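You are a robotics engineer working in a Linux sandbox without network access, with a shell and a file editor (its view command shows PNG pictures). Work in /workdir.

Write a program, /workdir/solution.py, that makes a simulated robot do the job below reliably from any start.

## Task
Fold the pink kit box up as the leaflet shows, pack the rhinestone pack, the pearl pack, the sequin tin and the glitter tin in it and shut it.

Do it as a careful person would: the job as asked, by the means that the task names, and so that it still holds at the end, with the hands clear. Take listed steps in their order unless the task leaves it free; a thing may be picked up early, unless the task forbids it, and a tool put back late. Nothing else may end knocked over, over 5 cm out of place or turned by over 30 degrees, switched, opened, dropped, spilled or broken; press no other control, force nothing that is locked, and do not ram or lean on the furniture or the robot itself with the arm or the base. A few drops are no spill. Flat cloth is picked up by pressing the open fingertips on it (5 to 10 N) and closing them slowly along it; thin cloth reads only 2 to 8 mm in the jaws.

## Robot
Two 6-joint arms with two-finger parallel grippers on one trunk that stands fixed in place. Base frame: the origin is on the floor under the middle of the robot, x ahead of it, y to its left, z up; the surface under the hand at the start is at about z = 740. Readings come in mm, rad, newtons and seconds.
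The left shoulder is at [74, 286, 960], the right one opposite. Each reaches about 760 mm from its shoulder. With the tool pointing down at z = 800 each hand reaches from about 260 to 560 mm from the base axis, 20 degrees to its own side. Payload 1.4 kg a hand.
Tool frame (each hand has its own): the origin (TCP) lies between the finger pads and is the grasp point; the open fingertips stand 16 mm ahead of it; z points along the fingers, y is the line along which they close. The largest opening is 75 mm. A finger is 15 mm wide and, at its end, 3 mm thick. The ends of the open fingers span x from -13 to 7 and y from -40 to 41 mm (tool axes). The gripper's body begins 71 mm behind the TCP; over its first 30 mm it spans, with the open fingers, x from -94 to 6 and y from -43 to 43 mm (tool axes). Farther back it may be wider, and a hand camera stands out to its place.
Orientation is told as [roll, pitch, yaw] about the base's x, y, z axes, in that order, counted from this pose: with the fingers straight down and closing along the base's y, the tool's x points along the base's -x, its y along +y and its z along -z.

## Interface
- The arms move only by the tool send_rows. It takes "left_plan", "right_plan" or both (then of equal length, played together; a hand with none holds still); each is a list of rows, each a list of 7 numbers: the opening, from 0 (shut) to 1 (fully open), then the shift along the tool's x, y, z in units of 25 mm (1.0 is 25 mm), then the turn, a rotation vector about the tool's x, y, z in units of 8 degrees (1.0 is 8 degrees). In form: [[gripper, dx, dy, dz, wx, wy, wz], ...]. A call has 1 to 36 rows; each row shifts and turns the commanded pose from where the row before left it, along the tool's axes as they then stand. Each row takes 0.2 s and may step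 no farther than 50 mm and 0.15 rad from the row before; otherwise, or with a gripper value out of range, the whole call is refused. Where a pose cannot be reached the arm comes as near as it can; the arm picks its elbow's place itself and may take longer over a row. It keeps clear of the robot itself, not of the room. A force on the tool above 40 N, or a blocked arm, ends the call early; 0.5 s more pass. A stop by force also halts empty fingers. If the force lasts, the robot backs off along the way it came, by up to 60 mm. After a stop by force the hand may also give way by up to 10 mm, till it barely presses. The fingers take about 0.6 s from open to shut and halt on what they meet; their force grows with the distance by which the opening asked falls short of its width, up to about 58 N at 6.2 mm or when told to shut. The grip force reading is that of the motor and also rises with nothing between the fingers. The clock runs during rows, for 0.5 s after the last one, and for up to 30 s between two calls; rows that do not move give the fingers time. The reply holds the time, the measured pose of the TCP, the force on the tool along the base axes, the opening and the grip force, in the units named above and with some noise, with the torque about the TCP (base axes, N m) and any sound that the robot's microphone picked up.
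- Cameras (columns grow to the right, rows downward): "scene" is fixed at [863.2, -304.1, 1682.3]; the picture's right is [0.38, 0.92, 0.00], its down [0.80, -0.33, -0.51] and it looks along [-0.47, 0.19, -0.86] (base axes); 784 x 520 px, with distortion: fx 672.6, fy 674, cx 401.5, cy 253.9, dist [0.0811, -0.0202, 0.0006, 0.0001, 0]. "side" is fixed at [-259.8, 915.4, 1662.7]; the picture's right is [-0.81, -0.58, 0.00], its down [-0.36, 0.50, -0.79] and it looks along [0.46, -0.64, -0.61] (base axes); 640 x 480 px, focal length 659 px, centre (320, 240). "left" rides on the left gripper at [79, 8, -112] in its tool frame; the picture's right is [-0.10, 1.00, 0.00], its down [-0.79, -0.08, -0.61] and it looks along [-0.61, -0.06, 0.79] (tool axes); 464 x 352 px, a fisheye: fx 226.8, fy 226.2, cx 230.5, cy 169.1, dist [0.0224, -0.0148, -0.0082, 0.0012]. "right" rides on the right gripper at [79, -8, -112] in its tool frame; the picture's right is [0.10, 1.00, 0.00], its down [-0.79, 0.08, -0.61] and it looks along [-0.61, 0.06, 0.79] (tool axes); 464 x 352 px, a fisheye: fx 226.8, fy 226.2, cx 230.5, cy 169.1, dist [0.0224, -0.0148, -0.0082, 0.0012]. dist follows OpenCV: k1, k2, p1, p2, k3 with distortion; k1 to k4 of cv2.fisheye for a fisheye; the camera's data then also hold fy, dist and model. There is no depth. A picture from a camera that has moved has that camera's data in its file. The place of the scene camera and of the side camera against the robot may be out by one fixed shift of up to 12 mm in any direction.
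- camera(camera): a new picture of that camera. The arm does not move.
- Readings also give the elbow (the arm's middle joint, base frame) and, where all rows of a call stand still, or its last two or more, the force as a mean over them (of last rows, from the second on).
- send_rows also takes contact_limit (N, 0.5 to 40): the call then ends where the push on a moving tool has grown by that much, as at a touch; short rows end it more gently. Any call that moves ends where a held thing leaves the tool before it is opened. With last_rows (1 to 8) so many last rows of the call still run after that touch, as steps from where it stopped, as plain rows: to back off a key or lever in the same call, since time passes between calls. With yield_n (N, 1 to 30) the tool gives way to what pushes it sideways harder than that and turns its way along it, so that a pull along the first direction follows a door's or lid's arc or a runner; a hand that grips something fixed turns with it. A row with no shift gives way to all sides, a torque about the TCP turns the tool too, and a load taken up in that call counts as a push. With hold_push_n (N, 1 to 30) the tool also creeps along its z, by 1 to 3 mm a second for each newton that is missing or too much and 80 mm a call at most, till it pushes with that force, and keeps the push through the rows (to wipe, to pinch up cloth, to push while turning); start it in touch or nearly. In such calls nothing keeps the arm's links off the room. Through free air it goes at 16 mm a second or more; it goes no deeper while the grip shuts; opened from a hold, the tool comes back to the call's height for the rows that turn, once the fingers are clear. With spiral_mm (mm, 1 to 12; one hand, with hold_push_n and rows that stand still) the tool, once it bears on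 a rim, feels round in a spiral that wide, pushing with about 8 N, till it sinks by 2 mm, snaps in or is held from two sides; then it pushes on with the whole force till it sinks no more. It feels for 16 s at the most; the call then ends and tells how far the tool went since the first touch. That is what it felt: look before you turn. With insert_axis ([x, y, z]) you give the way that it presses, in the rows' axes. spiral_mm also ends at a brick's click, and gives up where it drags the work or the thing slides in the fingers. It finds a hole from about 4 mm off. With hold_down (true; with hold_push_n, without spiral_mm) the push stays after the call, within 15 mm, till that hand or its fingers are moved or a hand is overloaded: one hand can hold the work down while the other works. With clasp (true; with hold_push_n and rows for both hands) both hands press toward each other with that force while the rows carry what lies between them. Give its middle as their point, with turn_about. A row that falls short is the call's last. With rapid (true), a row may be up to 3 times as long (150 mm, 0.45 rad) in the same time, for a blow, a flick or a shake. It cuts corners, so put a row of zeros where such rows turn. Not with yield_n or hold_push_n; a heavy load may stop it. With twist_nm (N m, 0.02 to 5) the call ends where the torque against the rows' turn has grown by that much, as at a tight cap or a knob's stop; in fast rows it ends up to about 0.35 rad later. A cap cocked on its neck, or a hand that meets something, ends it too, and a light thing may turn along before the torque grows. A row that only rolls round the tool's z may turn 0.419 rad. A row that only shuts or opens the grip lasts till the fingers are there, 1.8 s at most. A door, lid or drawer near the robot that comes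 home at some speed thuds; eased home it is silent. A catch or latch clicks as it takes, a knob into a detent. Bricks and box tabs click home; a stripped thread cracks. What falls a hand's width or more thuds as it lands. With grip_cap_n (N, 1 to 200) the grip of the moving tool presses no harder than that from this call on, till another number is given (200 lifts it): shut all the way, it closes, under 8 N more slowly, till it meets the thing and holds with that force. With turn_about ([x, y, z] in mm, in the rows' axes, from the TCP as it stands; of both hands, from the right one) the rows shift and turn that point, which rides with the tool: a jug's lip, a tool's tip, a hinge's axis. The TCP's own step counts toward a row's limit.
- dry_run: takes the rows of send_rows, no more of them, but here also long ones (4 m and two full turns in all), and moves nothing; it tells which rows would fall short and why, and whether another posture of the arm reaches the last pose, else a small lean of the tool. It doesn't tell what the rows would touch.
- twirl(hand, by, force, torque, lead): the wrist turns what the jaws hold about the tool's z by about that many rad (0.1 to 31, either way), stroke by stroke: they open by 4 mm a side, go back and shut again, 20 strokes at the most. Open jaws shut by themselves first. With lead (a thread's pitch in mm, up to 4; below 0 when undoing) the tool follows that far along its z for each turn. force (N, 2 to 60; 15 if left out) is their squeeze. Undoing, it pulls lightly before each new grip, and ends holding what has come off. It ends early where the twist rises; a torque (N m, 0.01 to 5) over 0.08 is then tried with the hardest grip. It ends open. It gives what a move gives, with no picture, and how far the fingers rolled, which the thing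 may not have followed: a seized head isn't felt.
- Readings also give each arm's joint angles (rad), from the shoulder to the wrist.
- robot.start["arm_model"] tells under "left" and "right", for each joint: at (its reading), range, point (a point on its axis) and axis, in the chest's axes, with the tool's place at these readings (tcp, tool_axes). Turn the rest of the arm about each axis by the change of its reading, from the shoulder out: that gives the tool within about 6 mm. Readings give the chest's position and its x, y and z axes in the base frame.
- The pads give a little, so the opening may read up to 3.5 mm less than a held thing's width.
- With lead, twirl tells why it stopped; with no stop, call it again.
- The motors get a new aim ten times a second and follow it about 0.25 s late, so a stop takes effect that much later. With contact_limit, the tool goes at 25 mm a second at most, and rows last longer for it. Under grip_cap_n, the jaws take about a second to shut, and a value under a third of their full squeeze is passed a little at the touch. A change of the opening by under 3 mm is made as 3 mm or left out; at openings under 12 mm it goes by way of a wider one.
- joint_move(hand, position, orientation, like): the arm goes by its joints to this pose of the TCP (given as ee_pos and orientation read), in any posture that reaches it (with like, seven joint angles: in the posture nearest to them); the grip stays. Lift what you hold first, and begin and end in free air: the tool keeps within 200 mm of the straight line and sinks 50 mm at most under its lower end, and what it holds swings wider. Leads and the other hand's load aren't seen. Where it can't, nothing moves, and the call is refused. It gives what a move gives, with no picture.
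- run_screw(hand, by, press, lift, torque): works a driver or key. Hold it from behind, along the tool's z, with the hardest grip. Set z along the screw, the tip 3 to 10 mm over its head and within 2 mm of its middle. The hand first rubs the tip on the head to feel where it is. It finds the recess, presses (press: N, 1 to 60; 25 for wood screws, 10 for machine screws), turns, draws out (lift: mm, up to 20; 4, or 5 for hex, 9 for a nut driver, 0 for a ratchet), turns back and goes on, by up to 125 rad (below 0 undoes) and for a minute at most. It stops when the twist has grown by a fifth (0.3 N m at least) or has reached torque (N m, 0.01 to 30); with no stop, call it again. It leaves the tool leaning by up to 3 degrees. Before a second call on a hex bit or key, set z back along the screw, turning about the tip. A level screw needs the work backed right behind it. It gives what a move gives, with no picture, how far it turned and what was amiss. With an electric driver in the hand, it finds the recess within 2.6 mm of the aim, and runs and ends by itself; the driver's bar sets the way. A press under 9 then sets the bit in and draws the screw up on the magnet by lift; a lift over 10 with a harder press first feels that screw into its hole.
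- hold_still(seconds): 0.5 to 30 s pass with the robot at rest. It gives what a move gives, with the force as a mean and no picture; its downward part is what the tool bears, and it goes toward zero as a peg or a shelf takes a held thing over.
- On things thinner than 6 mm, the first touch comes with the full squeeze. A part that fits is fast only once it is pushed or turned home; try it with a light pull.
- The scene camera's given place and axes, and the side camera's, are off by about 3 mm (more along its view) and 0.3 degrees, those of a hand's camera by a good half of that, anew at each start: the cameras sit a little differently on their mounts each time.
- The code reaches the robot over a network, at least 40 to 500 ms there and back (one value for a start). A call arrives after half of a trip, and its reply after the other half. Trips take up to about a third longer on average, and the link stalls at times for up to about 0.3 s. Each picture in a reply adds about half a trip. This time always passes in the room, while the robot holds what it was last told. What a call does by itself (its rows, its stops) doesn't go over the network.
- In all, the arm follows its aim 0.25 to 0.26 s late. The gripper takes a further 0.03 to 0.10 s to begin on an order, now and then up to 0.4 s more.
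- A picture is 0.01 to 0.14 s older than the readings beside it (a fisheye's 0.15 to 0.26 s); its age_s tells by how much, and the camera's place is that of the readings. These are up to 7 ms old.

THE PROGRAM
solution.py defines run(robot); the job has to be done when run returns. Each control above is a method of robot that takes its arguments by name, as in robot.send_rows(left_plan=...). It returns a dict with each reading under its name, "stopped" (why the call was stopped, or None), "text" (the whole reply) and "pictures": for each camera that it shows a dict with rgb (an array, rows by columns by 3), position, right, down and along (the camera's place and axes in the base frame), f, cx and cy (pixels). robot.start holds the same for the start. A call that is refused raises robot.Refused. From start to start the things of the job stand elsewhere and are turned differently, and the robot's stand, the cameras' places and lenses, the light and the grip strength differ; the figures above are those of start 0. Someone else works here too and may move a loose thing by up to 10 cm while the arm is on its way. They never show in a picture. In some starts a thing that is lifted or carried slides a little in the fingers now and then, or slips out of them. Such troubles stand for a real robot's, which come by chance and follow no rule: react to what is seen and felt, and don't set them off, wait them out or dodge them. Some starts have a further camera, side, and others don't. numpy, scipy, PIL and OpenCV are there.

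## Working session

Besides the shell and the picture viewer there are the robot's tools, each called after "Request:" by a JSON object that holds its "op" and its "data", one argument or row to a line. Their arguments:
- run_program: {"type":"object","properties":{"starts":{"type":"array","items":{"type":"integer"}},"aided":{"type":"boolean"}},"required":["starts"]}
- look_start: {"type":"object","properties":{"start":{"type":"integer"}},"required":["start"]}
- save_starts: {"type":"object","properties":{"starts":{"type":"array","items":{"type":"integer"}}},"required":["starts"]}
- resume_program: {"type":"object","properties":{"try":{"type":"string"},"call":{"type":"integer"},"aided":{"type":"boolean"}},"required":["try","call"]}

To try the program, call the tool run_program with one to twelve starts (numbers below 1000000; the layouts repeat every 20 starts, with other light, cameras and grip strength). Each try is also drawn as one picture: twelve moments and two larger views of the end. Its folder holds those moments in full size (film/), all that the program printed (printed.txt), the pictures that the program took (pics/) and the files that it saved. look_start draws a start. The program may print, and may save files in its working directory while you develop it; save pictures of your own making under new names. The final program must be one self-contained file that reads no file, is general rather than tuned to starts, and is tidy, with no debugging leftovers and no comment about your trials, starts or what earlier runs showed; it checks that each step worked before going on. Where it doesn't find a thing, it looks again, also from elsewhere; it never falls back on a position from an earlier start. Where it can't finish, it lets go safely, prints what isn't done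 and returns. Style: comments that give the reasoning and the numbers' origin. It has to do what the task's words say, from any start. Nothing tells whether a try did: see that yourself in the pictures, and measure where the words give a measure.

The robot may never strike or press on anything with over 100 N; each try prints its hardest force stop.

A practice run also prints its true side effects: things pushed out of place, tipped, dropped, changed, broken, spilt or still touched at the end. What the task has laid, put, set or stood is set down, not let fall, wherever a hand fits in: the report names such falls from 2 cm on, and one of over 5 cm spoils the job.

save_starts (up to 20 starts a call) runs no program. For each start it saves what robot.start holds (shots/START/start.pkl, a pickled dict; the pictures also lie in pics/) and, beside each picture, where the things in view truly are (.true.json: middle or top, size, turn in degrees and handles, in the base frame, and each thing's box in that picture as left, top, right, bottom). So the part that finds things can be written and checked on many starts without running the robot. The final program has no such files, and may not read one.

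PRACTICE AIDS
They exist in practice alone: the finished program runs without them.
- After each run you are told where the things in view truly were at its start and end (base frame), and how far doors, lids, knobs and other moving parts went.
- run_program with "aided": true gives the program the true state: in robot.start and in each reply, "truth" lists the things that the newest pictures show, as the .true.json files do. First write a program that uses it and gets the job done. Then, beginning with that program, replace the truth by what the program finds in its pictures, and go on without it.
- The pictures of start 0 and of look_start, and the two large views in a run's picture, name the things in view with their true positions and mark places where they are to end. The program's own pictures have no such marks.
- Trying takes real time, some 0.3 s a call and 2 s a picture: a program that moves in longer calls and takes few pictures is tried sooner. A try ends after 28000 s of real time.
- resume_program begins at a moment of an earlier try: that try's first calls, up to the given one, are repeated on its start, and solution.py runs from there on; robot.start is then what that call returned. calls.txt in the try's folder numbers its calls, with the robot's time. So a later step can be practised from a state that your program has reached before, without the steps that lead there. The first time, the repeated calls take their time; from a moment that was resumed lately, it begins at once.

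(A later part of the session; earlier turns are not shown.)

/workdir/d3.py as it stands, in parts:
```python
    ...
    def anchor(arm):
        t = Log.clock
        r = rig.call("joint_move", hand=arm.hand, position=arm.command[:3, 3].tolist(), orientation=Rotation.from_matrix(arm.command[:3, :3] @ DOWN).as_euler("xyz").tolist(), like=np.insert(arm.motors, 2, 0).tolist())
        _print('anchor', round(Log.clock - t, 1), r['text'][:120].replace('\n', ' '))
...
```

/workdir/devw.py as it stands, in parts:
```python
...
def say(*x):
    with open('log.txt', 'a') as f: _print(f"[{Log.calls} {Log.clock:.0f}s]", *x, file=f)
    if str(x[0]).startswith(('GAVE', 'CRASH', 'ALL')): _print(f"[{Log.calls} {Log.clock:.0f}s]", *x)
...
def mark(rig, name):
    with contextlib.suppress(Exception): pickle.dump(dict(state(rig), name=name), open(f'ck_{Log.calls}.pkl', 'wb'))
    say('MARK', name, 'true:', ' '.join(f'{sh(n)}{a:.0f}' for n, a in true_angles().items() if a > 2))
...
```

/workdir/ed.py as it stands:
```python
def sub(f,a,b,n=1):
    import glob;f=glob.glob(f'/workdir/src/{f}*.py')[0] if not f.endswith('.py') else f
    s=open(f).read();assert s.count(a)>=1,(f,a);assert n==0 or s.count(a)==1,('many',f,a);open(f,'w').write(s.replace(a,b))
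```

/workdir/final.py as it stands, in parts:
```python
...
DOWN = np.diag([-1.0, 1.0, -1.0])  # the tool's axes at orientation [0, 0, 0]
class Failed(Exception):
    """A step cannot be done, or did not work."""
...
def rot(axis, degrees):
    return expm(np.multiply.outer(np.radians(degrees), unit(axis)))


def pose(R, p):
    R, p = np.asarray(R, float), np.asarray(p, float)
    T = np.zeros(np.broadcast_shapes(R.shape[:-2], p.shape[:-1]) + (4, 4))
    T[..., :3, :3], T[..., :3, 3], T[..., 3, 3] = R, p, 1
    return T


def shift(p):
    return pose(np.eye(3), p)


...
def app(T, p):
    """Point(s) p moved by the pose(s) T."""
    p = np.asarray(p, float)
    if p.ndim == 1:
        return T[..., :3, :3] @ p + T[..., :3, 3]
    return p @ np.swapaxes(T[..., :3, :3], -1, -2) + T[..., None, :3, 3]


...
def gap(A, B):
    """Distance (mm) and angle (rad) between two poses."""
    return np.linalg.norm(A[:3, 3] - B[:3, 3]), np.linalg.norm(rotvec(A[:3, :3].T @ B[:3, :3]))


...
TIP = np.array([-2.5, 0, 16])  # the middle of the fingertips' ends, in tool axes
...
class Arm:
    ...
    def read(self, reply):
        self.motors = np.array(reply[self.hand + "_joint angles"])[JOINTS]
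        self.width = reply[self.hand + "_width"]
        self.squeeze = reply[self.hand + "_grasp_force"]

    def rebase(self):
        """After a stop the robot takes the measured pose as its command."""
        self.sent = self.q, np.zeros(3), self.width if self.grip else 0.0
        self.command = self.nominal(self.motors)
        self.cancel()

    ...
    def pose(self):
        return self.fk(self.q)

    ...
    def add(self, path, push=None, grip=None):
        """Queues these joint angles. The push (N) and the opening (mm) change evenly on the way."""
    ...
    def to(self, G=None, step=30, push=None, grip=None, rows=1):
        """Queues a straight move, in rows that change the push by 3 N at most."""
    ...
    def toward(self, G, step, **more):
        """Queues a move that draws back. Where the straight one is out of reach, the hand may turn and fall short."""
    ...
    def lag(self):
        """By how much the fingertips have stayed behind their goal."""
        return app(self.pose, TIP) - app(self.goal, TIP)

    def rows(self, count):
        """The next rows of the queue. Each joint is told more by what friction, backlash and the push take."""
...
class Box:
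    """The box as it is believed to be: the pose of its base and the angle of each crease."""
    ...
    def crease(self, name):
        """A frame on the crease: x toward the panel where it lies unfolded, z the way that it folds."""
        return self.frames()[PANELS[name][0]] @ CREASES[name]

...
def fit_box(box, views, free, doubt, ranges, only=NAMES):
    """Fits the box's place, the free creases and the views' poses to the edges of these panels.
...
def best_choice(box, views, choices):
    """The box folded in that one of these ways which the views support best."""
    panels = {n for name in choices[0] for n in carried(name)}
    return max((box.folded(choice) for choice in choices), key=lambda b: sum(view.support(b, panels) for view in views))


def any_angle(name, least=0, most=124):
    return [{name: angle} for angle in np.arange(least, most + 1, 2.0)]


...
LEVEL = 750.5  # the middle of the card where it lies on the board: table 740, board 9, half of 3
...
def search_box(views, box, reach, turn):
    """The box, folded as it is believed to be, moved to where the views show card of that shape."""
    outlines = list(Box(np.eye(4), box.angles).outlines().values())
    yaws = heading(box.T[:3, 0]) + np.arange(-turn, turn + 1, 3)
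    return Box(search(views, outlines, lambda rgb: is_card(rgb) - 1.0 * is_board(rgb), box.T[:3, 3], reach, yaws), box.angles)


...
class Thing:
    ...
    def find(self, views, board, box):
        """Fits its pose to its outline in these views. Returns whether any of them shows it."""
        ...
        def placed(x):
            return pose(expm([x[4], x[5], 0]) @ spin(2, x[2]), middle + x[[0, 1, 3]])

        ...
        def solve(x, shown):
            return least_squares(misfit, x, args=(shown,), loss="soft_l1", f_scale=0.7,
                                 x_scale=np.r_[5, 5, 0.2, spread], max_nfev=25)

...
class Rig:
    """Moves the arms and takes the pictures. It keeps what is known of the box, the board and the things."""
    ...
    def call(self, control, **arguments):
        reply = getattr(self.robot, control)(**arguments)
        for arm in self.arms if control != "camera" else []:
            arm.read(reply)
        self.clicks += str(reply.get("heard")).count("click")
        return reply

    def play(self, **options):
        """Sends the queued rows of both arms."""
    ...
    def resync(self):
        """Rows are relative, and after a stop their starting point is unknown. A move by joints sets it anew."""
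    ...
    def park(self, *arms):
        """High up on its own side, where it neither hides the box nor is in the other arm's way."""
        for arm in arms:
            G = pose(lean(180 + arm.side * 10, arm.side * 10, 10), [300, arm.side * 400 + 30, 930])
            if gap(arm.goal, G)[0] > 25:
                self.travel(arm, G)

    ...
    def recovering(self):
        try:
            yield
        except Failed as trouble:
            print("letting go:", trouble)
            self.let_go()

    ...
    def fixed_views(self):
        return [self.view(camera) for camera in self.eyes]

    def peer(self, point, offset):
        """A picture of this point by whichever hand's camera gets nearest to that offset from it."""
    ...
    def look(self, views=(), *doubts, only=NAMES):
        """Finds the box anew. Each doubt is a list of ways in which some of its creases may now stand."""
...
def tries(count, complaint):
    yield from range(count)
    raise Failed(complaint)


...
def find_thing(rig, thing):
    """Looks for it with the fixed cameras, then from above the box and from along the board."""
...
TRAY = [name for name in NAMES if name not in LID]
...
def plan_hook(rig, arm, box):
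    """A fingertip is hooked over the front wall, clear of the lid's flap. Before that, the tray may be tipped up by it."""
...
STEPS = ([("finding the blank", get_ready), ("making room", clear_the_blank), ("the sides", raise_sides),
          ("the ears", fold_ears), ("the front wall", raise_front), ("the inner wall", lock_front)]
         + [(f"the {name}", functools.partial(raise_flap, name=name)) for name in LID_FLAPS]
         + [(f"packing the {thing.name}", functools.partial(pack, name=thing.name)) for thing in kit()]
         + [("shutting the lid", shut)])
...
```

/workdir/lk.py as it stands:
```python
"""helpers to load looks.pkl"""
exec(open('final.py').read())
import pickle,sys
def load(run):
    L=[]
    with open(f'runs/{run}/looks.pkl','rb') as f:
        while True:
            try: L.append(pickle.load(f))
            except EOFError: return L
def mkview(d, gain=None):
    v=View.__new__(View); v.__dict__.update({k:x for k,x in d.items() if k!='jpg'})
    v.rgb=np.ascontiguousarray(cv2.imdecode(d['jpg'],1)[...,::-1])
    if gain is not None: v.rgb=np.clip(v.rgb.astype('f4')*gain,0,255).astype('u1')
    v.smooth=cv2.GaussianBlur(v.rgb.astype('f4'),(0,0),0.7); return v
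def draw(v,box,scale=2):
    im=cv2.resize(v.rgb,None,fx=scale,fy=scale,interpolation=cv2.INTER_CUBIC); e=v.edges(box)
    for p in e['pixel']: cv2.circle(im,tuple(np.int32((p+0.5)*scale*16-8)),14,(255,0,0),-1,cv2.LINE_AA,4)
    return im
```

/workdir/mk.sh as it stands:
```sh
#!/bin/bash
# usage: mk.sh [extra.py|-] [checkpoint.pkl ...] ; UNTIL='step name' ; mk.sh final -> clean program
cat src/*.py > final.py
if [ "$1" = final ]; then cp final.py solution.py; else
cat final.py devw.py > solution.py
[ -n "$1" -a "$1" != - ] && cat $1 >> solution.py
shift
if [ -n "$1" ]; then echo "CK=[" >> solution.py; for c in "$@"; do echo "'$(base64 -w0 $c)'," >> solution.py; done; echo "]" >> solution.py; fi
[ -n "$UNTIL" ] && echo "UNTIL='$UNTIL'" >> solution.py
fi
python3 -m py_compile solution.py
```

```bash
cd /workdir && sed -n 140,207p src/10_flaps.py; cat src/11_front.py
```

```text
            weak = weak + 1 if arm.squeeze < 2 else 0
            if weak == 2 and start < 20 or self.gently and arm.squeeze < 6.3:
                break
        while start >= 20 and self.in_jaws(self.angle, self.tilt)[-2, 0] > self.width + 3:  # the edge has slid up the pad
            self.angle += 1

    def bend_over(self, peak):
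        """The outer finger pushes the flap's face over, toward the inner one."""
        start, first_tilt, peak = self.angle, self.tilt, max(self.angle + 1, min(peak, 110 + 1.25 * self.depth))
        for angle in np.linspace(start, peak, math.ceil((peak - start) / 6) + 1)[1:]:
            tilt = np.interp(angle, [start, max(105, start + 25)], [first_tilt, self.top])
            if angle > 110:  # the outer fingertip must stay on the flap
                tilt = min(tilt, heading(self.in_jaws(angle, 0)[31]))
            flap = self.in_jaws(angle, tilt)
            if flap[:, 0].min() < 2:
                break
            self.angle, self.tilt, self.width = angle, tilt, flap[flap[:, 1] > -0.5, 0].max()
            self.press(self.at(tilt, self.width, self.depth), 20, np.interp(angle, [120, 170], [1, 0]), grip=self.width)
        self.rig.play()

    def fold(self, peak, hold):
        rig, arm, start = self.rig, self.arm, self.angle
        opening = min(75, self.width + 9)
        self.hover(self.at(self.tilt, opening, self.depth, 75))
        arm.to(self.at(self.tilt, opening, self.depth, 60), 15, grip=opening).to(self.at(self.tilt, opening, self.depth, 7), 12)
        arm.to(self.at(self.tilt, opening, self.depth, -5), 3).to(rows=2)  # a push that meets nothing would swing the wrist
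        self.press(self.at(self.tilt, opening, self.depth), 3, 0.15 if self.tilt < 0 else 1)
        with contextlib.suppress(Stopped):  # the way out is the same, and the next look tells what was gained
            if start < STEEP:
                self.lift()
            if start >= STEEP or start >= 20 and arm.squeeze < 5.5:
                self.bend_over(peak)
            if start > 12 or arm.squeeze > 2:
                rig.wait(hold)
        rig.box = rig.box.folded({self.name: max(start, min(0.6 * self.angle, 0.65 * (self.angle - 11)))})
        # The flap springs back against the outer finger, so the card stays pinned until the jaws are open.
        tilt = min(30, max(self.tilt, 25) if self.angle > 140 else self.tilt)
        arm.touch = self.inner_tip
        arm.to(self.at(tilt, self.width, self.depth), 10, -10 * Z).to(self.at(tilt, 75, self.depth), 10, grip=75, rows=2)
        arm.to(self.at(min(tilt, 15), 75, self.depth, 8), 12, 0 * Z).toward(self.at(0, 75, min(self.depth, 25), 75), 15)
        rig.play()


def raise_flap(rig, name):
    """Pinch by pinch, since each one takes the flap some 40 degrees beyond where it then stays."""
    flap, bends, slips, before, pinch = FLAPS[name], 0, 0, -9, None
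    for _ in tries(30, f"the {name} does not stay up"):
        with rig.recovering():
            if rig.box.angles[name] < STEEP or score(lambda box: plan_pinch(rig, box, name), rig.box) == np.inf:
                bring(rig, lambda box: plan_flap(rig, box, name), good=16 if rig.box.angles[name] < 3.5 else 30)
            Pinch(rig, name).inspect()
            if rig.box.angles[name] >= flap.rest - 2 * max(0, bends - 2):
                return
            slips, before = slips + 1 if rig.box.angles[name] < before + 2.5 else 0, rig.box.angles[name]
            if slips:
                rig.slips[name, pinch.arm.hand, pinch.flip, pinch.roll] += 1
            pinch = Pinch(rig, name, slips)
            peak = min(flap.peaks[0] + 5 * max(0, bends - 1), flap.peaks[1])
            bends += pinch.angle > flap.rest - 20
            pinch.fold(peak, 7 + 2 * bends)


def raise_sides(rig):
    """The handier side first: once it is up, the box can be slid by it."""
    for name in sorted(SIDES, key=lambda name: score(lambda box: plan_flap(rig, box, name), rig.box)):
        raise_flap(rig, name)


# ---------------------------------------------------------------- the ears and the front wall

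EARS = ["left back ear", "right back ear", "left front ear", "right front ear"]
FRONT = ["front wall", "wall top", "inner wall"]
LOCKED = dict(zip(FRONT, (89.5, 80.5, 98.5)))
FRONT_STATES = [LOCKED] + [dict(zip(FRONT, (wall, *rest))) for wall in np.arange(0, 91, 3.0)
                           for rest in ((1, 1), (10, 4), (20, 6), (35, 10), (50, 12), (45, 35), (35, 70), (50, 60))]
# The shut fingers' outline, up to the height of a wall, in tool axes.
FINGERS = np.array([[x, s * (3 + 0.25 * (16 - z)), z]
                    for x_low, z in ((-10, 16), (-13, 10), (-16, 4), (-20, -3), (-25, -9), (-30, -15), (-36, -21))
                    for x in (5, x_low) for s in (1, -1)])


def leans(arm, point, turns, tilts):
    """Tool axes for working at this point, with the turn and the lean of each."""
    turn, toward, by = grid(turns, np.arange(-90, 91, 30), tilts)
    k, azimuth = (by > 0) | (toward == 0), heading(point - arm.foot)
    return lean(azimuth + 180 + turn[k], azimuth + toward[k], by[k]), turn[k], by[k]


def standing(R, points):
    """The poses in which the shut fingertips, with these axes, stand on these points."""
    corners = np.array([[x, y, 16] for x in (-10, 5) for y in (-3, 3)]) @ np.swapaxes(R, 1, 2)
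    weight = np.exp(2 * (corners[..., 2:].min(1, keepdims=True) - corners[..., 2:]))  # the lowest corners count
    return pose(R, points - (corners * weight).sum(1) / weight.sum(1))


def pins(rig, arm, boxes):
    """Ways to pin the blank to the board with the shut fingertips, on the parts that still lie flat."""
    points = app(boxes[0].T, [(u, s * v, 1.5) for s in (1, -1) for u, v in ((0, 175), (-55, 175), (55, 175), (0, 115), (0, 60))])
    points = points[inside(rig.board, points) > 10]
    R, turn, by = leans(arm, boxes[0].T[:3, 3], np.arange(-90, 91, 30), [0, 12, 24, 36, 48])
    i, j = grid(np.arange(len(R)), np.arange(len(points)))
    G = np.stack([standing(R[i], points[j] + z * Z) for z in (60, 8, 0)], 1)
    return rig.ways(arm, G, (0.15 * by + (by / 20) ** 2 + 0.01 * abs(turn))[i], 0, boxes, [], push=16)


def ear_poses(F, R, follow, angles):
    """The shut fingers against an ear's outer face, 44 mm from its crease F, leaned by follow to point at that face.

    Also how far the fingers overhang their tips. Pushed high up, the side would give way inward and jam the ear on the floor."""
    poses, overhang = [], 0
    for angle in angles:
        along, across = (F[:3, ::2] @ polar(1, angle + more) for more in (0, 90))
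        axes = rot(np.cross(across, Z), follow) @ R
        outline = (FINGERS - TIP) @ np.swapaxes(axes, 1, 2)
        tip = F[:3, 3] + 44 * along
        height = np.interp(angle, [0, 55, 90, 130], [8, 22, 22, 11])  # a finger that does not rise drags the ear down
        tip = tip + Z * (LEVEL + height - tip[2] - outline[..., 2].min(1, keepdims=True))
        low = outline[..., 2] - outline[..., 2].min(1, keepdims=True) < 56 - height  # the part that is below the ear's upper edge
        ahead = np.where(low, (tip[:, None] + outline - F[:3, 3]) @ across, -99).max(1)
        poses.append(pose(axes, tip - np.outer(ahead + 1.5, unit(across * [1, 1, 0])) - axes @ TIP))
        ahead = outline @ unit(across * [1, 1, 0])
        overhang += max(0, math.cos(math.radians(angle))) * short(ahead[:, :4].max(1), ahead[:, -4:].max(1) + 5)
    return np.stack(poses, 1), overhang / 4


def plan_ear(rig, box, name, peak):
    F, pairs = box.crease(name), []
    for arm in rig.arms:
        R, turn, by = leans(arm, F[:3, 3], np.arange(-105, 106, 21), [0, 12, 24, 36])
        i, follow = grid(np.arange(len(R)), [0, 11, 22])
        G, overhang = ear_poses(F, R[i], follow, np.linspace(box.angles[name] - 17, peak, 12))
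        G = np.concatenate([shift(58 * Z) @ G[:, :1], G], 1)
        cost = 1.5 * overhang + 0.2 * by[i] + 0.01 * abs(turn[i]) + 500 * short(arm.ik(shift(62 * Z) @ G[:, 6])[1], 0.08)
        if pushers := rig.ways(arm, G, cost, 0, [box, box.folded({PANELS[name][0]: 90})], [overhang, follow], but=[name]):
            pairs += rig.pairs(pushers, pins(rig, rig.other(arm), [box, box.folded({name: 90})]))
    return best(pairs, f"fold the {name}")


def fold_ear(rig, name):
    """An ear that stays under 87 degrees stands in the way of its wall, so it is bent nearly flat against its side."""
    side, bends = PANELS[name][0], 0
    for tried in tries(9, f"the {name} does not stay in"):
        with rig.recovering():
            if tried:
                F = rig.box.crease(name)
                rig.look([rig.peer(app(F, [0, 0, 20]), 220 * Z + 60 * F[:3, 0])], any_angle(side, 50, 96), any_angle(name, -20))
                if rig.box.angles[name] >= 89 - 2 * bends:
                    return
            way = bring(rig, lambda box: plan_ear(rig, box, name, 162 + 3 * bends), good=32)
            arm, holder = way.arm, way.holder.arm
            rig.park(arm)
            rig.travel(holder, way.holder.poses[0], 0)
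            holder.to(way.holder.poses[1], 15).to(way.holder.poses[2], 4, -3 * Z).to(push=-16 * Z)
            rig.play()
            rig.travel(arm, way.poses[0], 0)
            arm.to(way.poses[1], 12).to()
            for i, force in enumerate(np.linspace(1.6, 0.4, 11), 2):  # what the crease takes
                arm.to(way.poses[i], 6, force * unit((app(way.poses[i], TIP) - app(way.poses[i - 1], TIP)) * [1, 1, 0]))
                if i == 6:
                    rig.play()
                    if np.linalg.norm(arm.lag()) > 20:  # it has caught on the floor; from a fresh start it gets by
                        break
            else:
                rig.play()
                rig.wait(8)
                rig.box, bends = rig.box.folded({name: 92}), bends + 1
            for G in way.poses[i - 1:min(5, i - 4):-1]:
                arm.to(G, 12, 0 * Z)
            arm.toward(shift(62 * Z) @ arm.goal, 15)
            rig.play()
            rig.release(holder, 0, 60)


def fold_ears(rig):
    with rig.recovering():  # the ears met the flat walls as the sides were bent over, and may now point outward
        rig.look([rig.peer(rig.box.T[:3, 3], 290 * Z)], *[any_angle(name, -20, 10) for name in EARS])
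    for name in EARS:
        fold_ear(rig, name)


def look_at_front(rig):
    """From above the tray, both the outline of the front and the face of its inner wall show."""
    offset = rig.box.T[:3, :3] @ [-60, 50, 260]
    rig.look([rig.peer(app(rig.box.T, [0, -90, 20]), offset)], FRONT_STATES, *[any_angle(name, 50, 96) for name in SIDES])


def along_crease(rig, arm, box, name, path, width, but, **more):
    """Ways to take the inner fingertip across the middle of a crease. Each step of the path: x, z, tilt, opening."""
    flip, roll = grid([1, -1], ROLLS[:5])
    G = np.stack([jaws_at(box.crease(name), 0, flip, roll, tilt, opening, x, z) for x, z, tilt, opening in path], 1)
    return rig.ways(arm, G, 0.4 * abs(roll), width, [box], [flip, roll], but=but, **more)


def plan_raise(rig, box):
    """One hand tips the blank up by a side, about the lid's end, so that a finger of the other gets under the front."""
    sweep = [(135, 75, -50, 0), (135, 26, -50, 0), (95, 26, -50, 0), (55, 32, -50, 0), (22, 42, -45, 0), (-4, 46, -38, 0)]
    pairs = []
    for arm in rig.arms:
        holders = []
        for name in SIDES:
            angle = min(box.angles[name], 75)
            then = [(rolled(box.T, 349, -7), angle), (np.eye(4), angle), (np.eye(4), 92)]
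            holders += side_grips(rig, rig.other(arm), box, name, then, [45, 30, 0])
        workers = along_crease(rig, arm, box, "front wall", sweep, 0, FRONT + EARS[2:])
        pairs += rig.pairs(workers, sorted(holders, key=lambda way: way.score))
    return best(pairs, "raise the front wall")


def raise_front(rig):
    for tried in tries(5, "the front wall does not stay up"):
        with rig.recovering():
            if tried:
                look_at_front(rig)
                if rig.box.angles["front wall"] > 44 - 4 * tried:
                    return
            way = bring(rig, lambda box: plan_raise(rig, box), good=25)
            arm, holder, sweep, hold = way.arm, way.holder.arm, way.poses, way.holder.poses
            inward = rig.box.T[:3, 1]
            rig.park(arm)
            rig.grip(way.holder)
            holder.to(hold[2], 8)
            rig.play()
            rig.travel(arm, sweep[0], 0)
            arm.to(sweep[1], 12).to(sweep[2], 8)
            rig.play()
            holder.to(hold[3], 6).to(push=-14 * Z - 1.5 * inward)
            rig.play()
            arm.to(sweep[3], 7, 1.5 * inward).to(sweep[4], 8, 2.5 * inward)
            rig.play()
            holder.to(hold[4], 5)
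            arm.to(shift(np.clip(holder.lag() @ inward, 0, 15) * inward) @ sweep[5], 6)  # the blank gives way a little
            rig.play()
            rig.wait(6)
            rig.box = rig.box.folded(dict(zip(FRONT, (52, 8, 2))) | {way.holder.choice[0]: 80})
            arm.to(sweep[4], 8, 0 * Z).to(sweep[3], 8).to(sweep[2], 12).to(sweep[0], 15)
            rig.play()
            rig.release(holder, way.holder.width)


# The inner fingertip's way over the front wall and down its inner side, which takes the inner wall along:
# x and z from the crease, tilt, opening, then the push inward and down.
ROLL_OVER = [(-25, 72, -15, 65, 2, 2), (-34, 56, -10, 65, 2, 4), (-32, 42, -5, 55, 1, 6),
             (-29, 30, 0, 36, 0, 7), (-26, 12, 0, 30, 0, 7), (-16, 6, 0, 19, 0, 4)]


def roll_path(box):
    """The steps that bring the front wall upright and the inner fingertip on to the inner wall, and the steps from there."""
    wall, top, inner = (box.angles[name] for name in FRONT)

    def on_inner_wall(distance):
        """With the front wall upright. A wall that already hangs down is passed over."""
        return polar(53, 90) + polar(7, 90 + top) + polar(distance, 90 + min(top + inner, 110))

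    if top + inner < 75:  # the shut fingers push the whole front up by the inner wall
        p = on_inner_wall(20)
        radius, end = np.linalg.norm(p), max(96, heading(p) + 2)
        angles = np.linspace(min(wall, 70) - 14 + end - 96, end, 5)
        entry = [(*polar(130, angles[0] + 8), -50, 0)] + [(*polar(radius, a), np.clip(a - 92, -54, -22), 0) for a in angles]
        x, z = polar(radius, end)
        return entry, [(x, z, -22, 65, 1, 0)] + [step for step in ROLL_OVER if step[1] < z - 5]
    # A front that is curled already fits between the open jaws. The outer fingertip then keeps its wall upright.
    x = polar(53, wall)[0] - 61
    steps = [(-72, 42, 0, 75, 5, 0)]
    for p in (on_inner_wall(68) + [0, 24], on_inner_wall(45) + [0, 14], on_inner_wall(30) + [0, 6]):
        steps.append((*p, heading([3, 45] - p), min(75, np.linalg.norm([3, 45] - p)), 5, 0))
    return [(x, 120, 0, 75), (x, 36, 0, 75)], steps + ROLL_OVER[3:]


def plan_roll(rig, box, side):
    entry, steps = roll_path(box)
    path, pairs = entry + [step[:4] for step in steps] + [(-3.5, 85, 0, 35)], []
    for arm in rig.arms:
        workers = along_crease(rig, arm, box, "front wall", path, 45, FRONT + EARS[2:] + ["base"], push=10)
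        pairs += rig.pairs(workers, side_grips(rig, rig.other(arm), box, side, [(np.eye(4), 89)], [45, 30, 0]))
    return best(pairs, "roll the inner wall over")


def straighten(rig, name):
    """Bending an ear pushes its side out. Pushed upright, the side comes back to the best angle that it has had."""
    def plan(box):
        ways = [way for arm in rig.arms for way in side_grips(rig, arm, box, name, [(np.eye(4), 93)], [0, 30, -30])]
        return best(ways, f"grip the {name}")

    way = bring(rig, plan)
    rig.park(rig.other(way.arm))
    rig.grip(way)
    way.arm.to(way.poses[2], 5).to(push=-12 * Z)
    rig.play()
    rig.wait(4)
    rig.box = rig.box.folded({name: 80})
    rig.release(way.arm, way.width)


class Roll:
    """One hand rolls the inner wall over the ears and takes its tabs into the slots, while the other holds a side upright."""

    def __init__(self, rig, side):
        self.rig, self.way = rig, bring(rig, lambda box: plan_roll(rig, box, side))
        self.arm, self.holder, self.F = self.way.arm, self.way.holder, rig.box.crease("front wall")

    def hold(self):
        """A stop of either arm also ends the holder's push."""
        if not self.holder.arm.push.any():
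            self.holder.arm.to(self.holder.poses[2], 5).to(push=-12 * Z)
            with contextlib.suppress(Stopped):  # its grip alone will then do
                self.rig.play()

    def move(self, x, z, tilt, width, inward=0, down=0, step=6, rows=1, **options):
        """Goes on after a stop: the robot reports one when the inner wall snaps round, or when it may push no harder."""
        self.hold()
        G = jaws_at(self.F, 0, *self.way.choice, tilt, width, x, z)
        down = min(down, 20 * LEAD / self.arm.lead(self.arm.ik(G)[0], -20 * Z))
        self.arm.to(G, step, -inward * self.F[:3, 0] - down * Z, width, rows)
        with contextlib.suppress(Stopped):
            self.rig.play(**options)

    def over(self):
        rig, arm, more = self.rig, self.arm, 0
        entry, steps = roll_path(rig.box)
        rig.park(arm)
        rig.grip(self.holder)
        self.hold()
        rig.travel(arm, self.way.poses[0], entry[0][3])
        for G, step in zip(self.way.poses[1:], entry[1:]):
            arm.to(G, 8, grip=step[3])
        for x, z, tilt, width, inward, down in steps:
            self.move(x, z, tilt, width, inward, down + more, rows=4)
            while arm.lag()[2] > 6 and down + more < 20:
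                more += 3
                self.move(x, z, tilt, width, inward, down + more)
        self.move(-3.5, 6, 0, 0, 0, 3, step=3, rows=3)
        rig.wait(2)
        rig.box = rig.box.folded(LOCKED | dict.fromkeys(SIDES + EARS[2:], 89))

    def seat(self):
        """The tabs stand just above their slots. A light grip that slides down both walls takes them in, each with a click.

        The jaws often squeeze harder than they are told, and then the pads do not slide; so it may take several strokes."""
        rig, arm = self.rig, self.arm
        for _ in range(6):
            if rig.clicks >= 2 or arm.width > 20:
                break
            arm.to(grip=14)
            for z in (26, 38):
                self.move(-10.5, z, 0, 14)
            self.move(-3.5, 38, 0, 0, grip_cap_n=12)
            self.move(-3.5, 22, 0, 0, 0, min(26, 5 + 1.2 * arm.squeeze), step=3)  # two pads at friction 0.6
            rig.wait(1)
            arm.to(push=0 * Z)
        rig.release(arm, min(75, arm.width + 21), 70)
        for x in (-9, -6, -12):  # tabs that are part of the way in hold the wall up, and a press on its top takes them home
            if rig.clicks < 2:
                self.move(x, 75, 0, 0)
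                self.move(x, 54, 0, 0, 0, 3, step=3)
                self.move(x, 54, 0, 0, 0, 14)
                rig.wait(2)
                rig.release(arm, 0, 30)
        rig.release(self.holder.arm, self.holder.width)


def lock_front(rig):
    """Unlocked, the front wall springs back by 30 degrees or more, unless friction keeps it up; so the clicks count too."""
    sides = sorted(SIDES, key=rig.box.angles.get)  # the one that leans out more is held first
    for tried in tries(6, "the front wall does not lock"):
        with rig.recovering():
            if tried:
                look_at_front(rig)
                wall, top, inner = (rig.box.angles[name] for name in FRONT)
                if wall < 78:
                    rig.clicks = 0
                elif rig.clicks >= 2 or tried > 3 and top + inner > 150:
                    rig.box = rig.box.folded(LOCKED | dict.fromkeys(SIDES + EARS[2:], 89.5))
                    return
            if rig.box.angles["front wall"] < 28:
                raise_front(rig)
            held, free = sides[::-1] if tried % 2 else sides
            if rig.box.angles[free] < 81:
                straighten(rig, free)
            roll = Roll(rig, held)
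            roll.over()
            roll.seat()
```

```bash
cd /workdir && cat > q21.py <<'E'
import sys,pickle,re,numpy as np
sys.path.insert(0,'.')
from final import *
np.set_printoptions(suppress=True,linewidth=200)
for run in sys.argv[1:]:
    R=pickle.load(open(f'runs/{run}/rows.pkl','rb')); s=run
    for c,ctl,st,clock,arms in R:
        if st[1]=='bring_lid_over':
            for d in arms:
                if d['push'][2]<-14: s+=f" {(app(d['pose'],TIP)-app(d['goal'],TIP)).round().astype(int)}"
    s+=' '+' '.join(m[0][:1]+m[1] for m in re.findall(r'L\d+ (bring_l|tuck) (\(.*?\))',open(f'runs/{run}/log.txt').read()))
    print(s[:200])
E
python3 q21.py $(ls runs | grep -E '^(066|071|079|082)_')
```

```text
066_start46 [-5 -7 -9] [ -6  -9 -11] [ -6  -8 -10] b(364,65,3) t(365,66,3) t(363,64,2)
066_start71 
066_start72 [-4 -4 -5] [-5 -5 -6] [-5 -5 -6] b(377,64,15) t(377,67,14) t(377,66,14)
066_start73 [-4 -5 -6] [-5 -5 -7] [-5 -5 -6] b(393,57,14) t(393,59,13) t(392,59,13)
071_start60 [-7 -6 -8] [-7 -7 -9] [-8 -6 -9] b(372,78,7) t(373,80,6) t(373,78,5)
071_start62 [-3 -2 -5] [-3 -1 -5] [-3 -1 -5] b(356,47,6) t(356,50,6) t(356,50,6)
071_start69 [-4 -3 -3] [-4 -4 -3] [-4 -3 -4] b(387,55,12) t(387,58,12) t(388,57,12)
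071_start70 [ -9  -5 -10] [ -9  -8 -10] [-20 -36 -47] b(391,61,-0) t(395,48,-0) t(395,58,0) t(395,57,0) t(396,64,0) t(396,63,0) t(395,63,1)
071_start75 [-4 -4 -6] [-4 -5 -5] [-4 -5 -5] b(374,73,6) t(375,77,5) t(373,75,5)
071_start76 [-4 -4 -5] [-4 -5 -5] [-4 -5 -5] b(348,84,6) t(347,86,5) t(347,86,5)
071_start77 [-3 -5 -4] [-3 -5 -4] [-3 -5 -4] b(383,36,6) t(385,36,5) t(384,35,5)
071_start91 [-6 -4 -4] [-7 -3 -4] [-7 -3 -4] b(405,68,-1) t(407,69,-1) t(405,68,-2)
079_start78 [-11  -8  -8] [-11  -8  -9] [-11  -8  -9] b(393,61,0) t(393,61,-1) t(392,62,-1)
079_start79 [-4 -5 -4] [-5 -5 -4] [-4 -5 -4] b(365,43,5) t(366,42,3) t(365,46,4)
079_start81 [-5 -2 -7] [-6 -2 -7] [-6 -2 -7] b(400,61,-0) t(400,61,-2) t(399,64,-1)
079_start82 [-5 -8 -7] [-6 -8 -7] [-6 -8 -7] b(369,42,3) t(371,42,1) t(370,41,1)
079_start83 [-5 -6 -7] [-6 -7 -8] [-6 -7 -7] b(392,80,12) t(394,80,10) t(394,80,11)
079_start84 
079_start98 [-8 -5 -7] [-8 -5 -7] [-8 -5 -7] b(398,55,-0) t(399,54,-1) t(398,55,-1)
079_start99 
082_start84 [-5 -3 -5] [-5 -3 -5] [-5 -3 -5] b(480,-6,21) t(479,-4,20) t(478,-5,20)
082_start85 [-5 -6 -6] [-4 -5 -5] [-5 -6 -6] b(376,44,4) t(374,46,4) t(373,46,3)
082_start86 [-5 -4 -3] [-5 -4 -3] [-5 -4 -4] b(405,75,-0) t(405,78,-0) t(404,75,-0)
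082_start87 [-7 -3 -3] [-6 -3 -3] [-6 -3 -2] b(406,63,-0) t(405,64,-0) t(404,63,-1)
082_start88 [-4 -3 -3] [-5 -3 -4] [-5 -2 -3] b(360,61,5) t(359,64,4) t(359,62,4)
082_start89 [-6 -7 -9] [-6 -7 -9] [-6 -7 -9] b(349,45,3) t(349,47,3) t(348,46,3)
082_start90 
082_start99 [-14 -38 -50] [-14 -38 -50] [-14 -39 -50] b(381,48,4) t(387,20,4) t(386,10,4) t(386,10,4) t(386,10,4) t(386,10,4) t(386,10,4) t(386,10,4) t(386,10,4)
```

```bash
cd /workdir && python3 - <<'E'
from ed import sub
sub('07','''    def resync(self):
        """Rows are relative, and after a stop their starting point is unknown. A move by joints sets it anew."""
        for arm in self.arms:
            arm.rebase()
        for arm in self.arms:
            with contextlib.suppress(self.robot.Refused):
                self.call("joint_move", hand=arm.hand, position=arm.command[:3, 3].tolist(),
                          orientation=Rotation.from_matrix(arm.command[:3, :3] @ DOWN).as_euler("xyz").tolist(),
                          like=np.insert(arm.motors, 2, 0).tolist())
''','''    def anchor(self, arm):
        """Rows are relative: their small errors add up, and a stop loses their starting point. A move by joints sets it anew."""
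        with contextlib.suppress(self.robot.Refused):
            self.call("joint_move", hand=arm.hand, position=arm.command[:3, 3].tolist(),
                      orientation=Rotation.from_matrix(arm.command[:3, :3] @ DOWN).as_euler("xyz").tolist(),
                      like=np.insert(arm.motors, 2, 0).tolist())
''')
sub('07','''                self.resync()
''','''                for arm in self.arms:
                    arm.rebase()
                for arm in self.arms:
                    self.anchor(arm)
''')
sub('07','''        arm.add(up, 0 * Z).add(over, grip=grip)''','''        if arm.grip or arm.width < 12:  # unless it is about to lift something
            self.anchor(arm)
        arm.add(up, 0 * Z).add(over, grip=grip)''')
sub('07','''        for enough, reach, turn in ((0.55, 130, 30), (0.3, 400, 90)):
            if share < enough:  # it may have been moved
                for view in views:
                    view.T = view.given
                elsewhere, more = fit_box(search_box(views, self.box, reach, turn), views, [], 10, (14, 8, 4, 2), sure)
                box, share = fit_box(elsewhere if more > share + 0.1 else box, views, [], 4, (4, 2), sure)
        if share < 0.3:
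            raise Failed("the box is not seen")
''','''        for enough, reach, turn in ((0.55, 0, 0), (0.55, 130, 30), (0.3, 400, 90)):
            if share < enough and (reach or doubts):  # a panel may have sprung back and hide the rest, or all may have moved
                for view in views:
                    view.T = view.given
                guess = search_box(views, box, reach, turn) if reach else refold(self.box)
                panels = sure if reach else only
                other, more = fit_box(guess, views, [], 10, (14, 8, 4, 2), panels)
                box, sure = (other, panels) if more > share + 0.1 else (box, sure)
                box, share = fit_box(box, views, [], 4, (4, 2), sure)
        if share < 0.3:
            raise Failed("the box is not seen")
''')
sub('07','''        for choices in doubts:
            box = best_choice(box, views, choices)
        fitted, _''','''        box = refold(box)
        fitted, _''')
sub('07','''        views = list(views) + self.fixed_views()
        named =''','''        def refold(box):
            for choices in doubts:
                box = best_choice(box, views, choices)
            return box

        views = list(views) + self.fixed_views()
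        named =''')
sub('07','''    def peer(self, point, offset):
        """A picture of this point by whichever hand's camera gets nearest to that offset from it."""
        ways = []
        for arm in self.arms:''','''    def peer(self, point, offset, arms=()):
        """A picture of this point by whichever hand's camera gets nearest to that offset from it."""
        ways = []
        for arm in arms or self.arms:''')
sub('08','''    """Looks for it with the fixed cameras, then from above the box and from along the board."""''',
 '''    """Looks for it with the fixed cameras, then with each hand's: where it was last seen, along the board and in the box."""''')
sub('08','''    for point in [app(rig.board, [0, v, 0]) for v in (-240, -420)] + [rig.box.T[:3, 3], app(rig.board, [0, 250, 0])]:
        with rig.recovering():
            if thing.find([rig.peer(point, 300 * Z)] + rig.fixed_views(), rig.board, rig.box):
''','''    points = [app(rig.board, [0, v, 0]) for v in (-240, -420)] + [rig.box.T[:3, 3], app(rig.board, [0, 250, 0])]
    for point, arm in itertools.product(points if thing.T is None else [thing.T[:3, 3]] + points, (rig.right, rig.left)):
        with rig.recovering():
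            if thing.find([rig.peer(point, 300 * Z, [arm])] + rig.fixed_views(), rig.board, rig.box):
''')
sub('06','''        self.T = self.in_box = None  # in_box: its pose in the box's frame, once it is packed
''','''        self.T = self.in_box = None  # in_box: its pose in the box's frame, once it is packed
        self.close = False  # whether a hand's camera has seen it at T
''')
sub('06','''        self.T = placed(solve(x, 0.1 + 0.9 * np.concatenate(shown)).x)
''','''        T, close = placed(solve(x, 0.1 + 0.9 * np.concatenate(shown)).x), any(view.fisheye for view, _ in sights)
        # From afar its turn is hard to tell, so a closer sight stands until it has moved.
        if close or not self.close or self.T is None or gap(T, self.T)[0] > 14:
            self.T, self.close = T, close
''')
sub('12','''    for _ in tries(4, f"the {thing.name} keeps moving"):''','''    for tried in tries(5, f"the {thing.name} keeps moving"):''')
sub('12','''rig.board, rig.box):
            find_thing(rig, thing)
''','''rig.board, rig.box) and tried < 2:
            find_thing(rig, thing)
''')
sub('12','''    thing.T = None
    for above''','''    thing.T, thing.close = None, False
    for above''')
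sub('10','''            with contextlib.suppress(Failed):
                self.arm.to(G, 20, grip=75)
''','''            with contextlib.suppress(Failed):
                self.arm.to(G, 20, grip=75)
''')
sub('10','''        views = []
        for depths in''','''        views = []
        self.rig.anchor(self.arm)
        for depths in''')
sub('13','''def bring_lid_over(rig, way):''','''def hook_on(rig, holder):
    """If the fingertips slide off the wall, they come up again and are set down farther in."""
    for tried in tries(3, "the tray is not held"):
        rig.look([rig.view(holder.hand)], only=TRAY)  # the tray shifts as it is put down
        *_, above, hook = shift((HOOK_IN + 3 * tried) * rig.box.T[:3, 1]) @ plan_hook(rig, holder, rig.box).poses
        holder.to(above, 15, grip=10).to(hook, 4, -3 * Z).to(push=-15 * Z)
        rig.play()
        if holder.lag()[2] > -20:
            return hook
        holder.to(shift(holder.lag() * [1, 1, 0]) @ hook, 10, 0 * Z).to(shift(holder.lag() * [1, 1, 0]) @ above, 10)
        holder.toward(above @ shift(-25 * Z), 15, grip=24)
        rig.play()


def bring_lid_over(rig, way):''')
sub('13','''    rig.look([rig.view(holder.hand)], only=TRAY)  # the tray shifts as it is put down
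    (*_, above, hook), F = plan_hook(rig, holder, rig.box).poses, rig.box.crease("back wall")
    holder.to(above, 15, grip=10).to(hook, 4, -3 * Z).to(push=-15 * Z)
    rig.play()
''','''    hook, F = hook_on(rig, holder), rig.box.crease("back wall")
''')
sub('13','''any_angle("lid flap", 40, 80))
''','''any_angle("lid flap", 40, 80))
        if gap(F, rig.box.crease("back wall"))[0] > 18:
            raise Failed("the tray has slid away")
''')
sub('13','''AJAR = (''','''HOOK_IN = 0
AJAR = (''')
E
cat src/*.py > final.py; cat q12.py; grep -n resync src/* devw.py mock*.py
```

```text
"""replays looks with brighter hand pictures: q12.py prog gain run..."""
import sys; prog,gain=sys.argv[1],float(sys.argv[2])
exec(open('lk.py').read().replace("'final.py'","prog"))
import collections
E=collections.defaultdict(list)
def blankcol(v,box):
    P=app(box.T,np.array([[u,w,1.5] for u in range(-70,71,10) for w in range(-180,300,10)],float)); P=P[v.sees(P)]
    return np.median(v.colours(v.project(P)[:,None])[:,0],0) if len(P)>20 else None
for run in sys.argv[3:]:
    L=load(run); g={}
    for l in L:
        if l['kind']=='shot':
            v=mkview(l['views'][0]); c=blankcol(v,Box(*l['before']))
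            if c is not None: g.setdefault(v.name,[]).append(c[1])
    g={k:(gain/np.median(x) if gain else 1) for k,x in g.items()}
    for l in L:
        if l['kind']!='look' or not l['doubts'] or not any(d['name'] in g for d in l['views']): continue
        views=[mkview(d,g.get(d['name'])) for d in l['views']]
        for v in views: v.T=v.given
        rig=Rig.__new__(Rig); rig.box=Box(*l['before']); rig.fixed_views=lambda:[]
        named=list(dict.fromkeys(x for ch in l['doubts'] for x in ch[0])); c0=min(d['call'] for d in l['views'])
        try: rig.look(views,*l['doubts'],**l['k'])
        except Failed: E['FAIL'].append(0); continue
        t=l['truth'].get('pink kit box'); T=l['off']@pose(rot(Z,t['yaw']),t['centre'][:2]+[LEVEL]); E['place'].append(gap(T,rig.box.T)[0])
        for n in named:
            t=l['truth'].get('pink kit box '+n,{})
            if 'now' in t and t['call']>=c0: E[n.replace('left ','').replace('right ','')].append(rig.box.angles[n]-max(0,t['now']))
for n,e in E.items(): e=np.array(e); print(f'{n:11} n{len(e):3} med {np.median(e):5.1f} rms {np.sqrt((np.clip(e,-10,10)**2).mean()):4.1f} >8:',e[abs(e)>8].round())
```

```bash
cd /workdir && cat > q22.py <<'E'
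exec(open('lk.py').read())
run=sys.argv[1]; a,b=int(sys.argv[2]),int(sys.argv[3])
_fb=fit_box
def fit_box(*x,**k):
    r=_fb(*x,**k); print('   fit',len(x[-1]) if isinstance(x[-1],list) else '',round(r[1],2),r[0].T[:2,3].round(),end=''); return r
for l in load(run):
    if l['kind']!='look' or not a<=l['call']<=b: continue
    views=[mkview(d) for d in l['views']]
    for v in views: v.T=v.given
    rig=Rig.__new__(Rig); rig.box=Box(*l['before']); rig.fixed_views=lambda:[]
    named=list(dict.fromkeys(x for ch in l['doubts'] for x in ch[0]))
    try: rig.look(views,*l['doubts'],**l['k'])
    except Failed as e: print(e)
    t=l['truth'].get('pink kit box'); T=l['off']@pose(rot(Z,t['yaw']),t['centre'][:2]+[LEVEL])
    print('\n',l['call'],round(gap(T,rig.box.T)[0],1),[(n,round(rig.box.angles[n]),l['truth'].get('pink kit box '+n,{}).get('now')) for n in named])
E
python3 q22.py 082_start99 1100 1174; (python3 q12.py final.py 0 082_start{84,85,86,99} > o1.txt & python3 q12.py final_082.py 0 082_start{84,85,86,99} > o2.txt; wait; cat o1.txt; echo; cat o2.txt)
```

```text
   fit 11 0.59 [386.  23.]   fit 15 0.51 [387.  20.]
 1104 2.9 [('lid', 43, 29.0), ('lid flap', 41, 64.8)]
   fit 10 0.37 [386.  11.]   fit 15 0.46 [386.  11.]   fit 10 0.37 [386.  10.]   fit 10 0.37 [386.  10.]   fit 10 0.37 [386.  10.]   fit 15 0.5 [386.  10.]
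 1116 2.6 [('back wall', 89, 73.5), ('lid', 46, 55.6), ('lid flap', 64, 46.9)]
   fit 11 0.51 [385.  10.]   fit 15 0.49 [386.  11.]   fit 11 0.51 [385.  10.]   fit 11 0.52 [385.  11.]   fit 11 0.51 [385.  10.]   fit 15 0.54 [386.  11.]
 1121 2.8 [('lid', 47, 55.7), ('lid flap', 52, 46.9)]
   fit 10 0.4 [386.  10.]   fit 15 0.45 [386.  10.]   fit 10 0.4 [386.   9.]   fit 10 0.39 [386.   9.]   fit 10 0.37 [386.   9.]   fit 15 0.49 [386.  10.]
 1133 3.3 [('back wall', 89, 73.2), ('lid', 46, 55.7), ('lid flap', 66, 44.6)]
   fit 11 0.51 [386.  10.]   fit 15 0.49 [387.  11.]   fit 11 0.53 [386.  10.]   fit 11 0.53 [386.  10.]   fit 11 0.47 [386.  10.]   fit 15 0.55 [386.  10.]
 1138 3.1 [('lid', 47, 55.7), ('lid flap', 52, 44.6)]
   fit 10 0.42 [386.   9.]   fit 15 0.43 [386.  10.]   fit 10 0.4 [386.   9.]   fit 10 0.42 [386.   9.]   fit 10 0.41 [386.   9.]   fit 15 0.47 [386.   9.]
 1150 2.9 [('back wall', 90, 72.7), ('lid', 44, 55.7), ('lid flap', 64, 45.1)]
   fit 11 0.52 [386.  10.]   fit 15 0.48 [386.  11.]   fit 11 0.44 [386.  10.]   fit 11 0.46 [386.  10.]   fit 11 0.46 [386.  10.]   fit 15 0.5 [386.  10.]
 1155 3.4 [('lid', 45, 55.7), ('lid flap', 55, 45.1)]
   fit 10 0.4 [386.  10.]   fit 15 0.47 [386.  10.]   fit 10 0.38 [386.  10.]   fit 10 0.41 [386.  10.]   fit 10 0.38 [386.  10.]   fit 15 0.5 [386.  10.]
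 1167 3.5 [('back wall', 90, 72.9), ('lid', 44, 55.6), ('lid flap', 66, 44.6)]
   fit 10 0.17 [389.  -2.]   fit 15 0.66 [390.   7.]   fit 15 0.67 [391.   7.]   fit 15 0.74 [391.   8.]
 1172 1.4 [('back wall', 53, 52.3), ('lid', 50, 53.0), ('lid flap', 61, 53.5)]
   fit 10 0.1 [382.  -3.]   fit 15 0.66 [390.   7.]   fit 15 0.66 [391.   7.]   fit 15 0.74 [391.   8.]
 1174 1.4 [('back wall', 53, 52.3), ('lid', 50, 53.0), ('lid flap', 61, 53.5)]
place       n195 med   0.9 rms  1.4 >8: []
side        n105 med  -0.9 rms  1.3 >8: []
back ear    n 20 med   0.0 rms  3.3 >8: [-8. 16.]
front ear   n 16 med   0.0 rms  2.9 >8: []
front wall  n  8 med   0.3 rms  0.4 >8: []
wall top    n  8 med  -1.6 rms  6.2 >8: [-46. -48. -46.]
inner wall  n  8 med  -0.5 rms  6.2 >8: [-29. -27. -30.]
lid flap    n 29 med   0.0 rms  3.1 >8: [12.]
lid wing    n 54 med  -0.4 rms  3.1 >8: []
lid         n 20 med  -5.3 rms  7.1 >8: [ -9.  14. -10.  -9. -10.  -9. -12. -11. -11.]
back wall   n  7 med  15.4 rms  7.6 >8: [15. 15. 17. 17.]

place       n195 med   0.9 rms  1.4 >8: []
side        n105 med  -0.9 rms  1.3 >8: []
back ear    n 20 med   0.0 rms  3.3 >8: [-8. 16.]
front ear   n 16 med   0.0 rms  2.9 >8: []
front wall  n  8 med   0.3 rms  0.4 >8: []
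wall top    n  8 med  -1.6 rms  6.2 >8: [-46. -48. -46.]
inner wall  n  8 med  -0.5 rms  6.2 >8: [-29. -27. -30.]
lid flap    n 29 med   0.0 rms  2.9 >8: [8.]
lid wing    n 54 med  -0.4 rms  3.1 >8: []
lid         n 20 med  -5.3 rms  7.1 >8: [ -9.  14. -10.  -9. -10.  -9. -12. -11. -11.]
back wall   n  7 med  15.4 rms  7.6 >8: [15. 15. 17. 17.]
```

```bash
cd /workdir; ls runs/082_start99/ck* runs/082_start90/ck*; cat > e1.py <<'E'

def EXTRA(rig):
    for t in rig.things: t.close = getattr(t, 'close', False)
    for what, step in STEPS[-5:]:
        if what.startswith('packing') and next(t for t in rig.things if t.name in what).in_box is not None: continue
        mark(rig, what); step(rig)
    say('ALL DONE'); rig.park(*rig.arms); rig.fixed_views(); mark(rig, 'end')
E
./mk.sh e1.py runs/082_start99/ck_1186.pkl runs/082_start90/ck_940.pkl
```

```text
runs/082_start90/ck_140.pkl
runs/082_start90/ck_376.pkl
runs/082_start90/ck_452.pkl
runs/082_start90/ck_470.pkl
runs/082_start90/ck_517.pkl
runs/082_start90/ck_600.pkl
runs/082_start90/ck_703.pkl
runs/082_start90/ck_859.pkl
runs/082_start90/ck_874.pkl
runs/082_start90/ck_940.pkl
runs/082_start99/ck_1067.pkl
runs/082_start99/ck_1082.pkl
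runs/082_start99/ck_1186.pkl
runs/082_start99/ck_128.pkl
runs/082_start99/ck_442.pkl
runs/082_start99/ck_520.pkl
runs/082_start99/ck_538.pkl
runs/082_start99/ck_584.pkl
runs/082_start99/ck_662.pkl
runs/082_start99/ck_771.pkl
runs/082_start99/ck_875.pkl
runs/082_start99/ck_893.pkl
runs/082_start99/ck_911.pkl
```

Request:
{"op": "resume_program", "data": {
  "try": "082_start90",
  "call": 940,
  "aided": true
}}

```text
refused: call: 1 to 938 in that try
```

Request:
{"op": "resume_program", "data": {
  "try": "082_start99",
  "call": 1186,
  "aided": true
}}

```text
start 99: the program ran to its end; ended at 2696 s after 63 calls; force stops 0; side effects: none; picture: runs/086_start99/film.png
truly, at the start (base frame, mm): pink kit box middle [422.0, 193.0, 750.0], turned 0.0 degrees; rhinestone pack middle [378.0, -250.0, 757.0], turned -17.0 degrees; pink kit box inside top [422.0, 194.0, 752.0], turned 0.0 degrees; pearl pack middle [481.0, -218.0, 758.0], turned 142.0 degrees; sequin tin middle [400.0, -75.0, 758.0], turned 63.0 degrees; glitter tin middle [290.0, -150.0, 758.0], turned -160.0 degrees; pink kit box left front ear middle [314.0, 80.0, 750.0], turned to -0.0 degrees (shut 90.0, open 0.0); pink kit box left side middle [314.0, 193.0, 750.0], turned to -0.0 degrees (shut 90.0, open 0.0); pink kit box front wall middle [422.0, 79.0, 750.0], turned to -0.0 degrees (shut 90.0, open 0.0); pink kit box wall top middle [422.0, 49.0, 750.0], turned to 0.0 degrees (shut 90.0, open 0.0); pink kit box inner wall middle [422.0, 20.0, 750.0], turned to 0.0 degrees (shut 90.0, open 0.0); teal project board middle [422.0, 194.0, 744.0], turned -90.0 degrees; pink kit box left back ear middle [314.0, 305.0, 750.0], turned to 0.0 degrees (shut 90.0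, open 0.0); pink kit box right front ear middle [530.0, 80.0, 750.0], turned to -0.0 degrees (shut 90.0, open 0.0); pink kit box back wall middle [422.0, 306.0, 750.0], turned to -0.0 degrees (shut 90.0, open 0.0); pink kit box right side middle [530.0, 192.0, 750.0], turned to -0.0 degrees (shut 90.0, open 0.0)
truly, at the end (base frame, mm): pink kit box middle [386.0, 6.0, 750.0], turned 5.0 degrees; rhinestone pack middle [418.0, -14.0, 761.0], turned 3.0 degrees; pink kit box inside top [386.0, 8.0, 752.0], turned 5.0 degrees; pearl pack middle [357.0, -18.0, 761.0], turned -175.0 degrees; sequin tin middle [354.0, 36.0, 761.0], turned -143.0 degrees; glitter tin middle [415.0, 59.0, 761.0], turned 86.0 degrees; teal project board middle [422.0, 194.0, 744.0], turned -90.0 degrees; pink kit box left front ear middle [342.0, -82.0, 777.0], turned to 89.6 degrees (shut 90.0, open 0.0); pink kit box wall top middle [394.0, -77.0, 804.0], turned to 79.0 degrees (shut 90.0, open 0.0); pink kit box front wall middle [394.0, -81.0, 777.0], turned to 89.6 degrees (shut 90.0, open 0.0); pink kit box inner wall middle [394.0, -74.0, 779.0], turned to 100.1 degrees (shut 90.0, open 0.0); pink kit box lid flap middle [393.0, -69.0, 775.0], turned to 85.3 degrees (shut 90.0, open 0.0); pink kit box right front ear middle [446.0, -72.0, 777.0], turned to 89.6 degrees (shut 90.0, open 0.0); pink kit box back wall middle [378.0, 93.0, 777.0], turned to 87.8 degrees (shut 90.0, open 0.0); pink kit box left back ear middle [327.0, 84.0, 777.0], turned to 89.8 degrees (shut 90.0, open 0.0); pink kit box left side middle [305.0, -2.0, 777.0], turned to 89.7 degrees (shut 90.0, open 0.0)
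truly, parts that move: pink kit box left front ear turns from 90 (shut) to 0 (open) degrees: -0 at the start, -16.5 to 157.6 on the way, 89.6 at the end; pink kit box left side turns from 90 (shut) to 0 (open) degrees: -0 at the start, -0 to 142.1 on the way, 89.7 at the end; pink kit box front wall turns from 90 (shut) to 0 (open) degrees: -0 at the start, -0.3 to 90.7 on the way, 89.6 at the end; pink kit box wall top turns from 90 (shut) to 0 (open) degrees: 0 at the start, -0.3 to 91.1 on the way, 79 at the end; pink kit box inner wall turns from 90 (shut) to 0 (open) degrees: 0 at the start, 0 to 110.5 on the way, 100.1 at the end; pink kit box left back ear turns from 90 (shut) to 0 (open) degrees: 0 at the start, -16.5 to 159.2 on the way, 89.8 at the end; pink kit box right front ear turns from 90 (shut) to 0 (open) degrees: -0 at the start, -19.5 to 155.3 on the way, 89.6 at the end; pink kit box back wall turns from 90 (shut) to 0 (open) degrees: -0 at the start, -1.9 to 90.6 on the way, 87.8 at the end
[1245 2684s] ALL DONE
```

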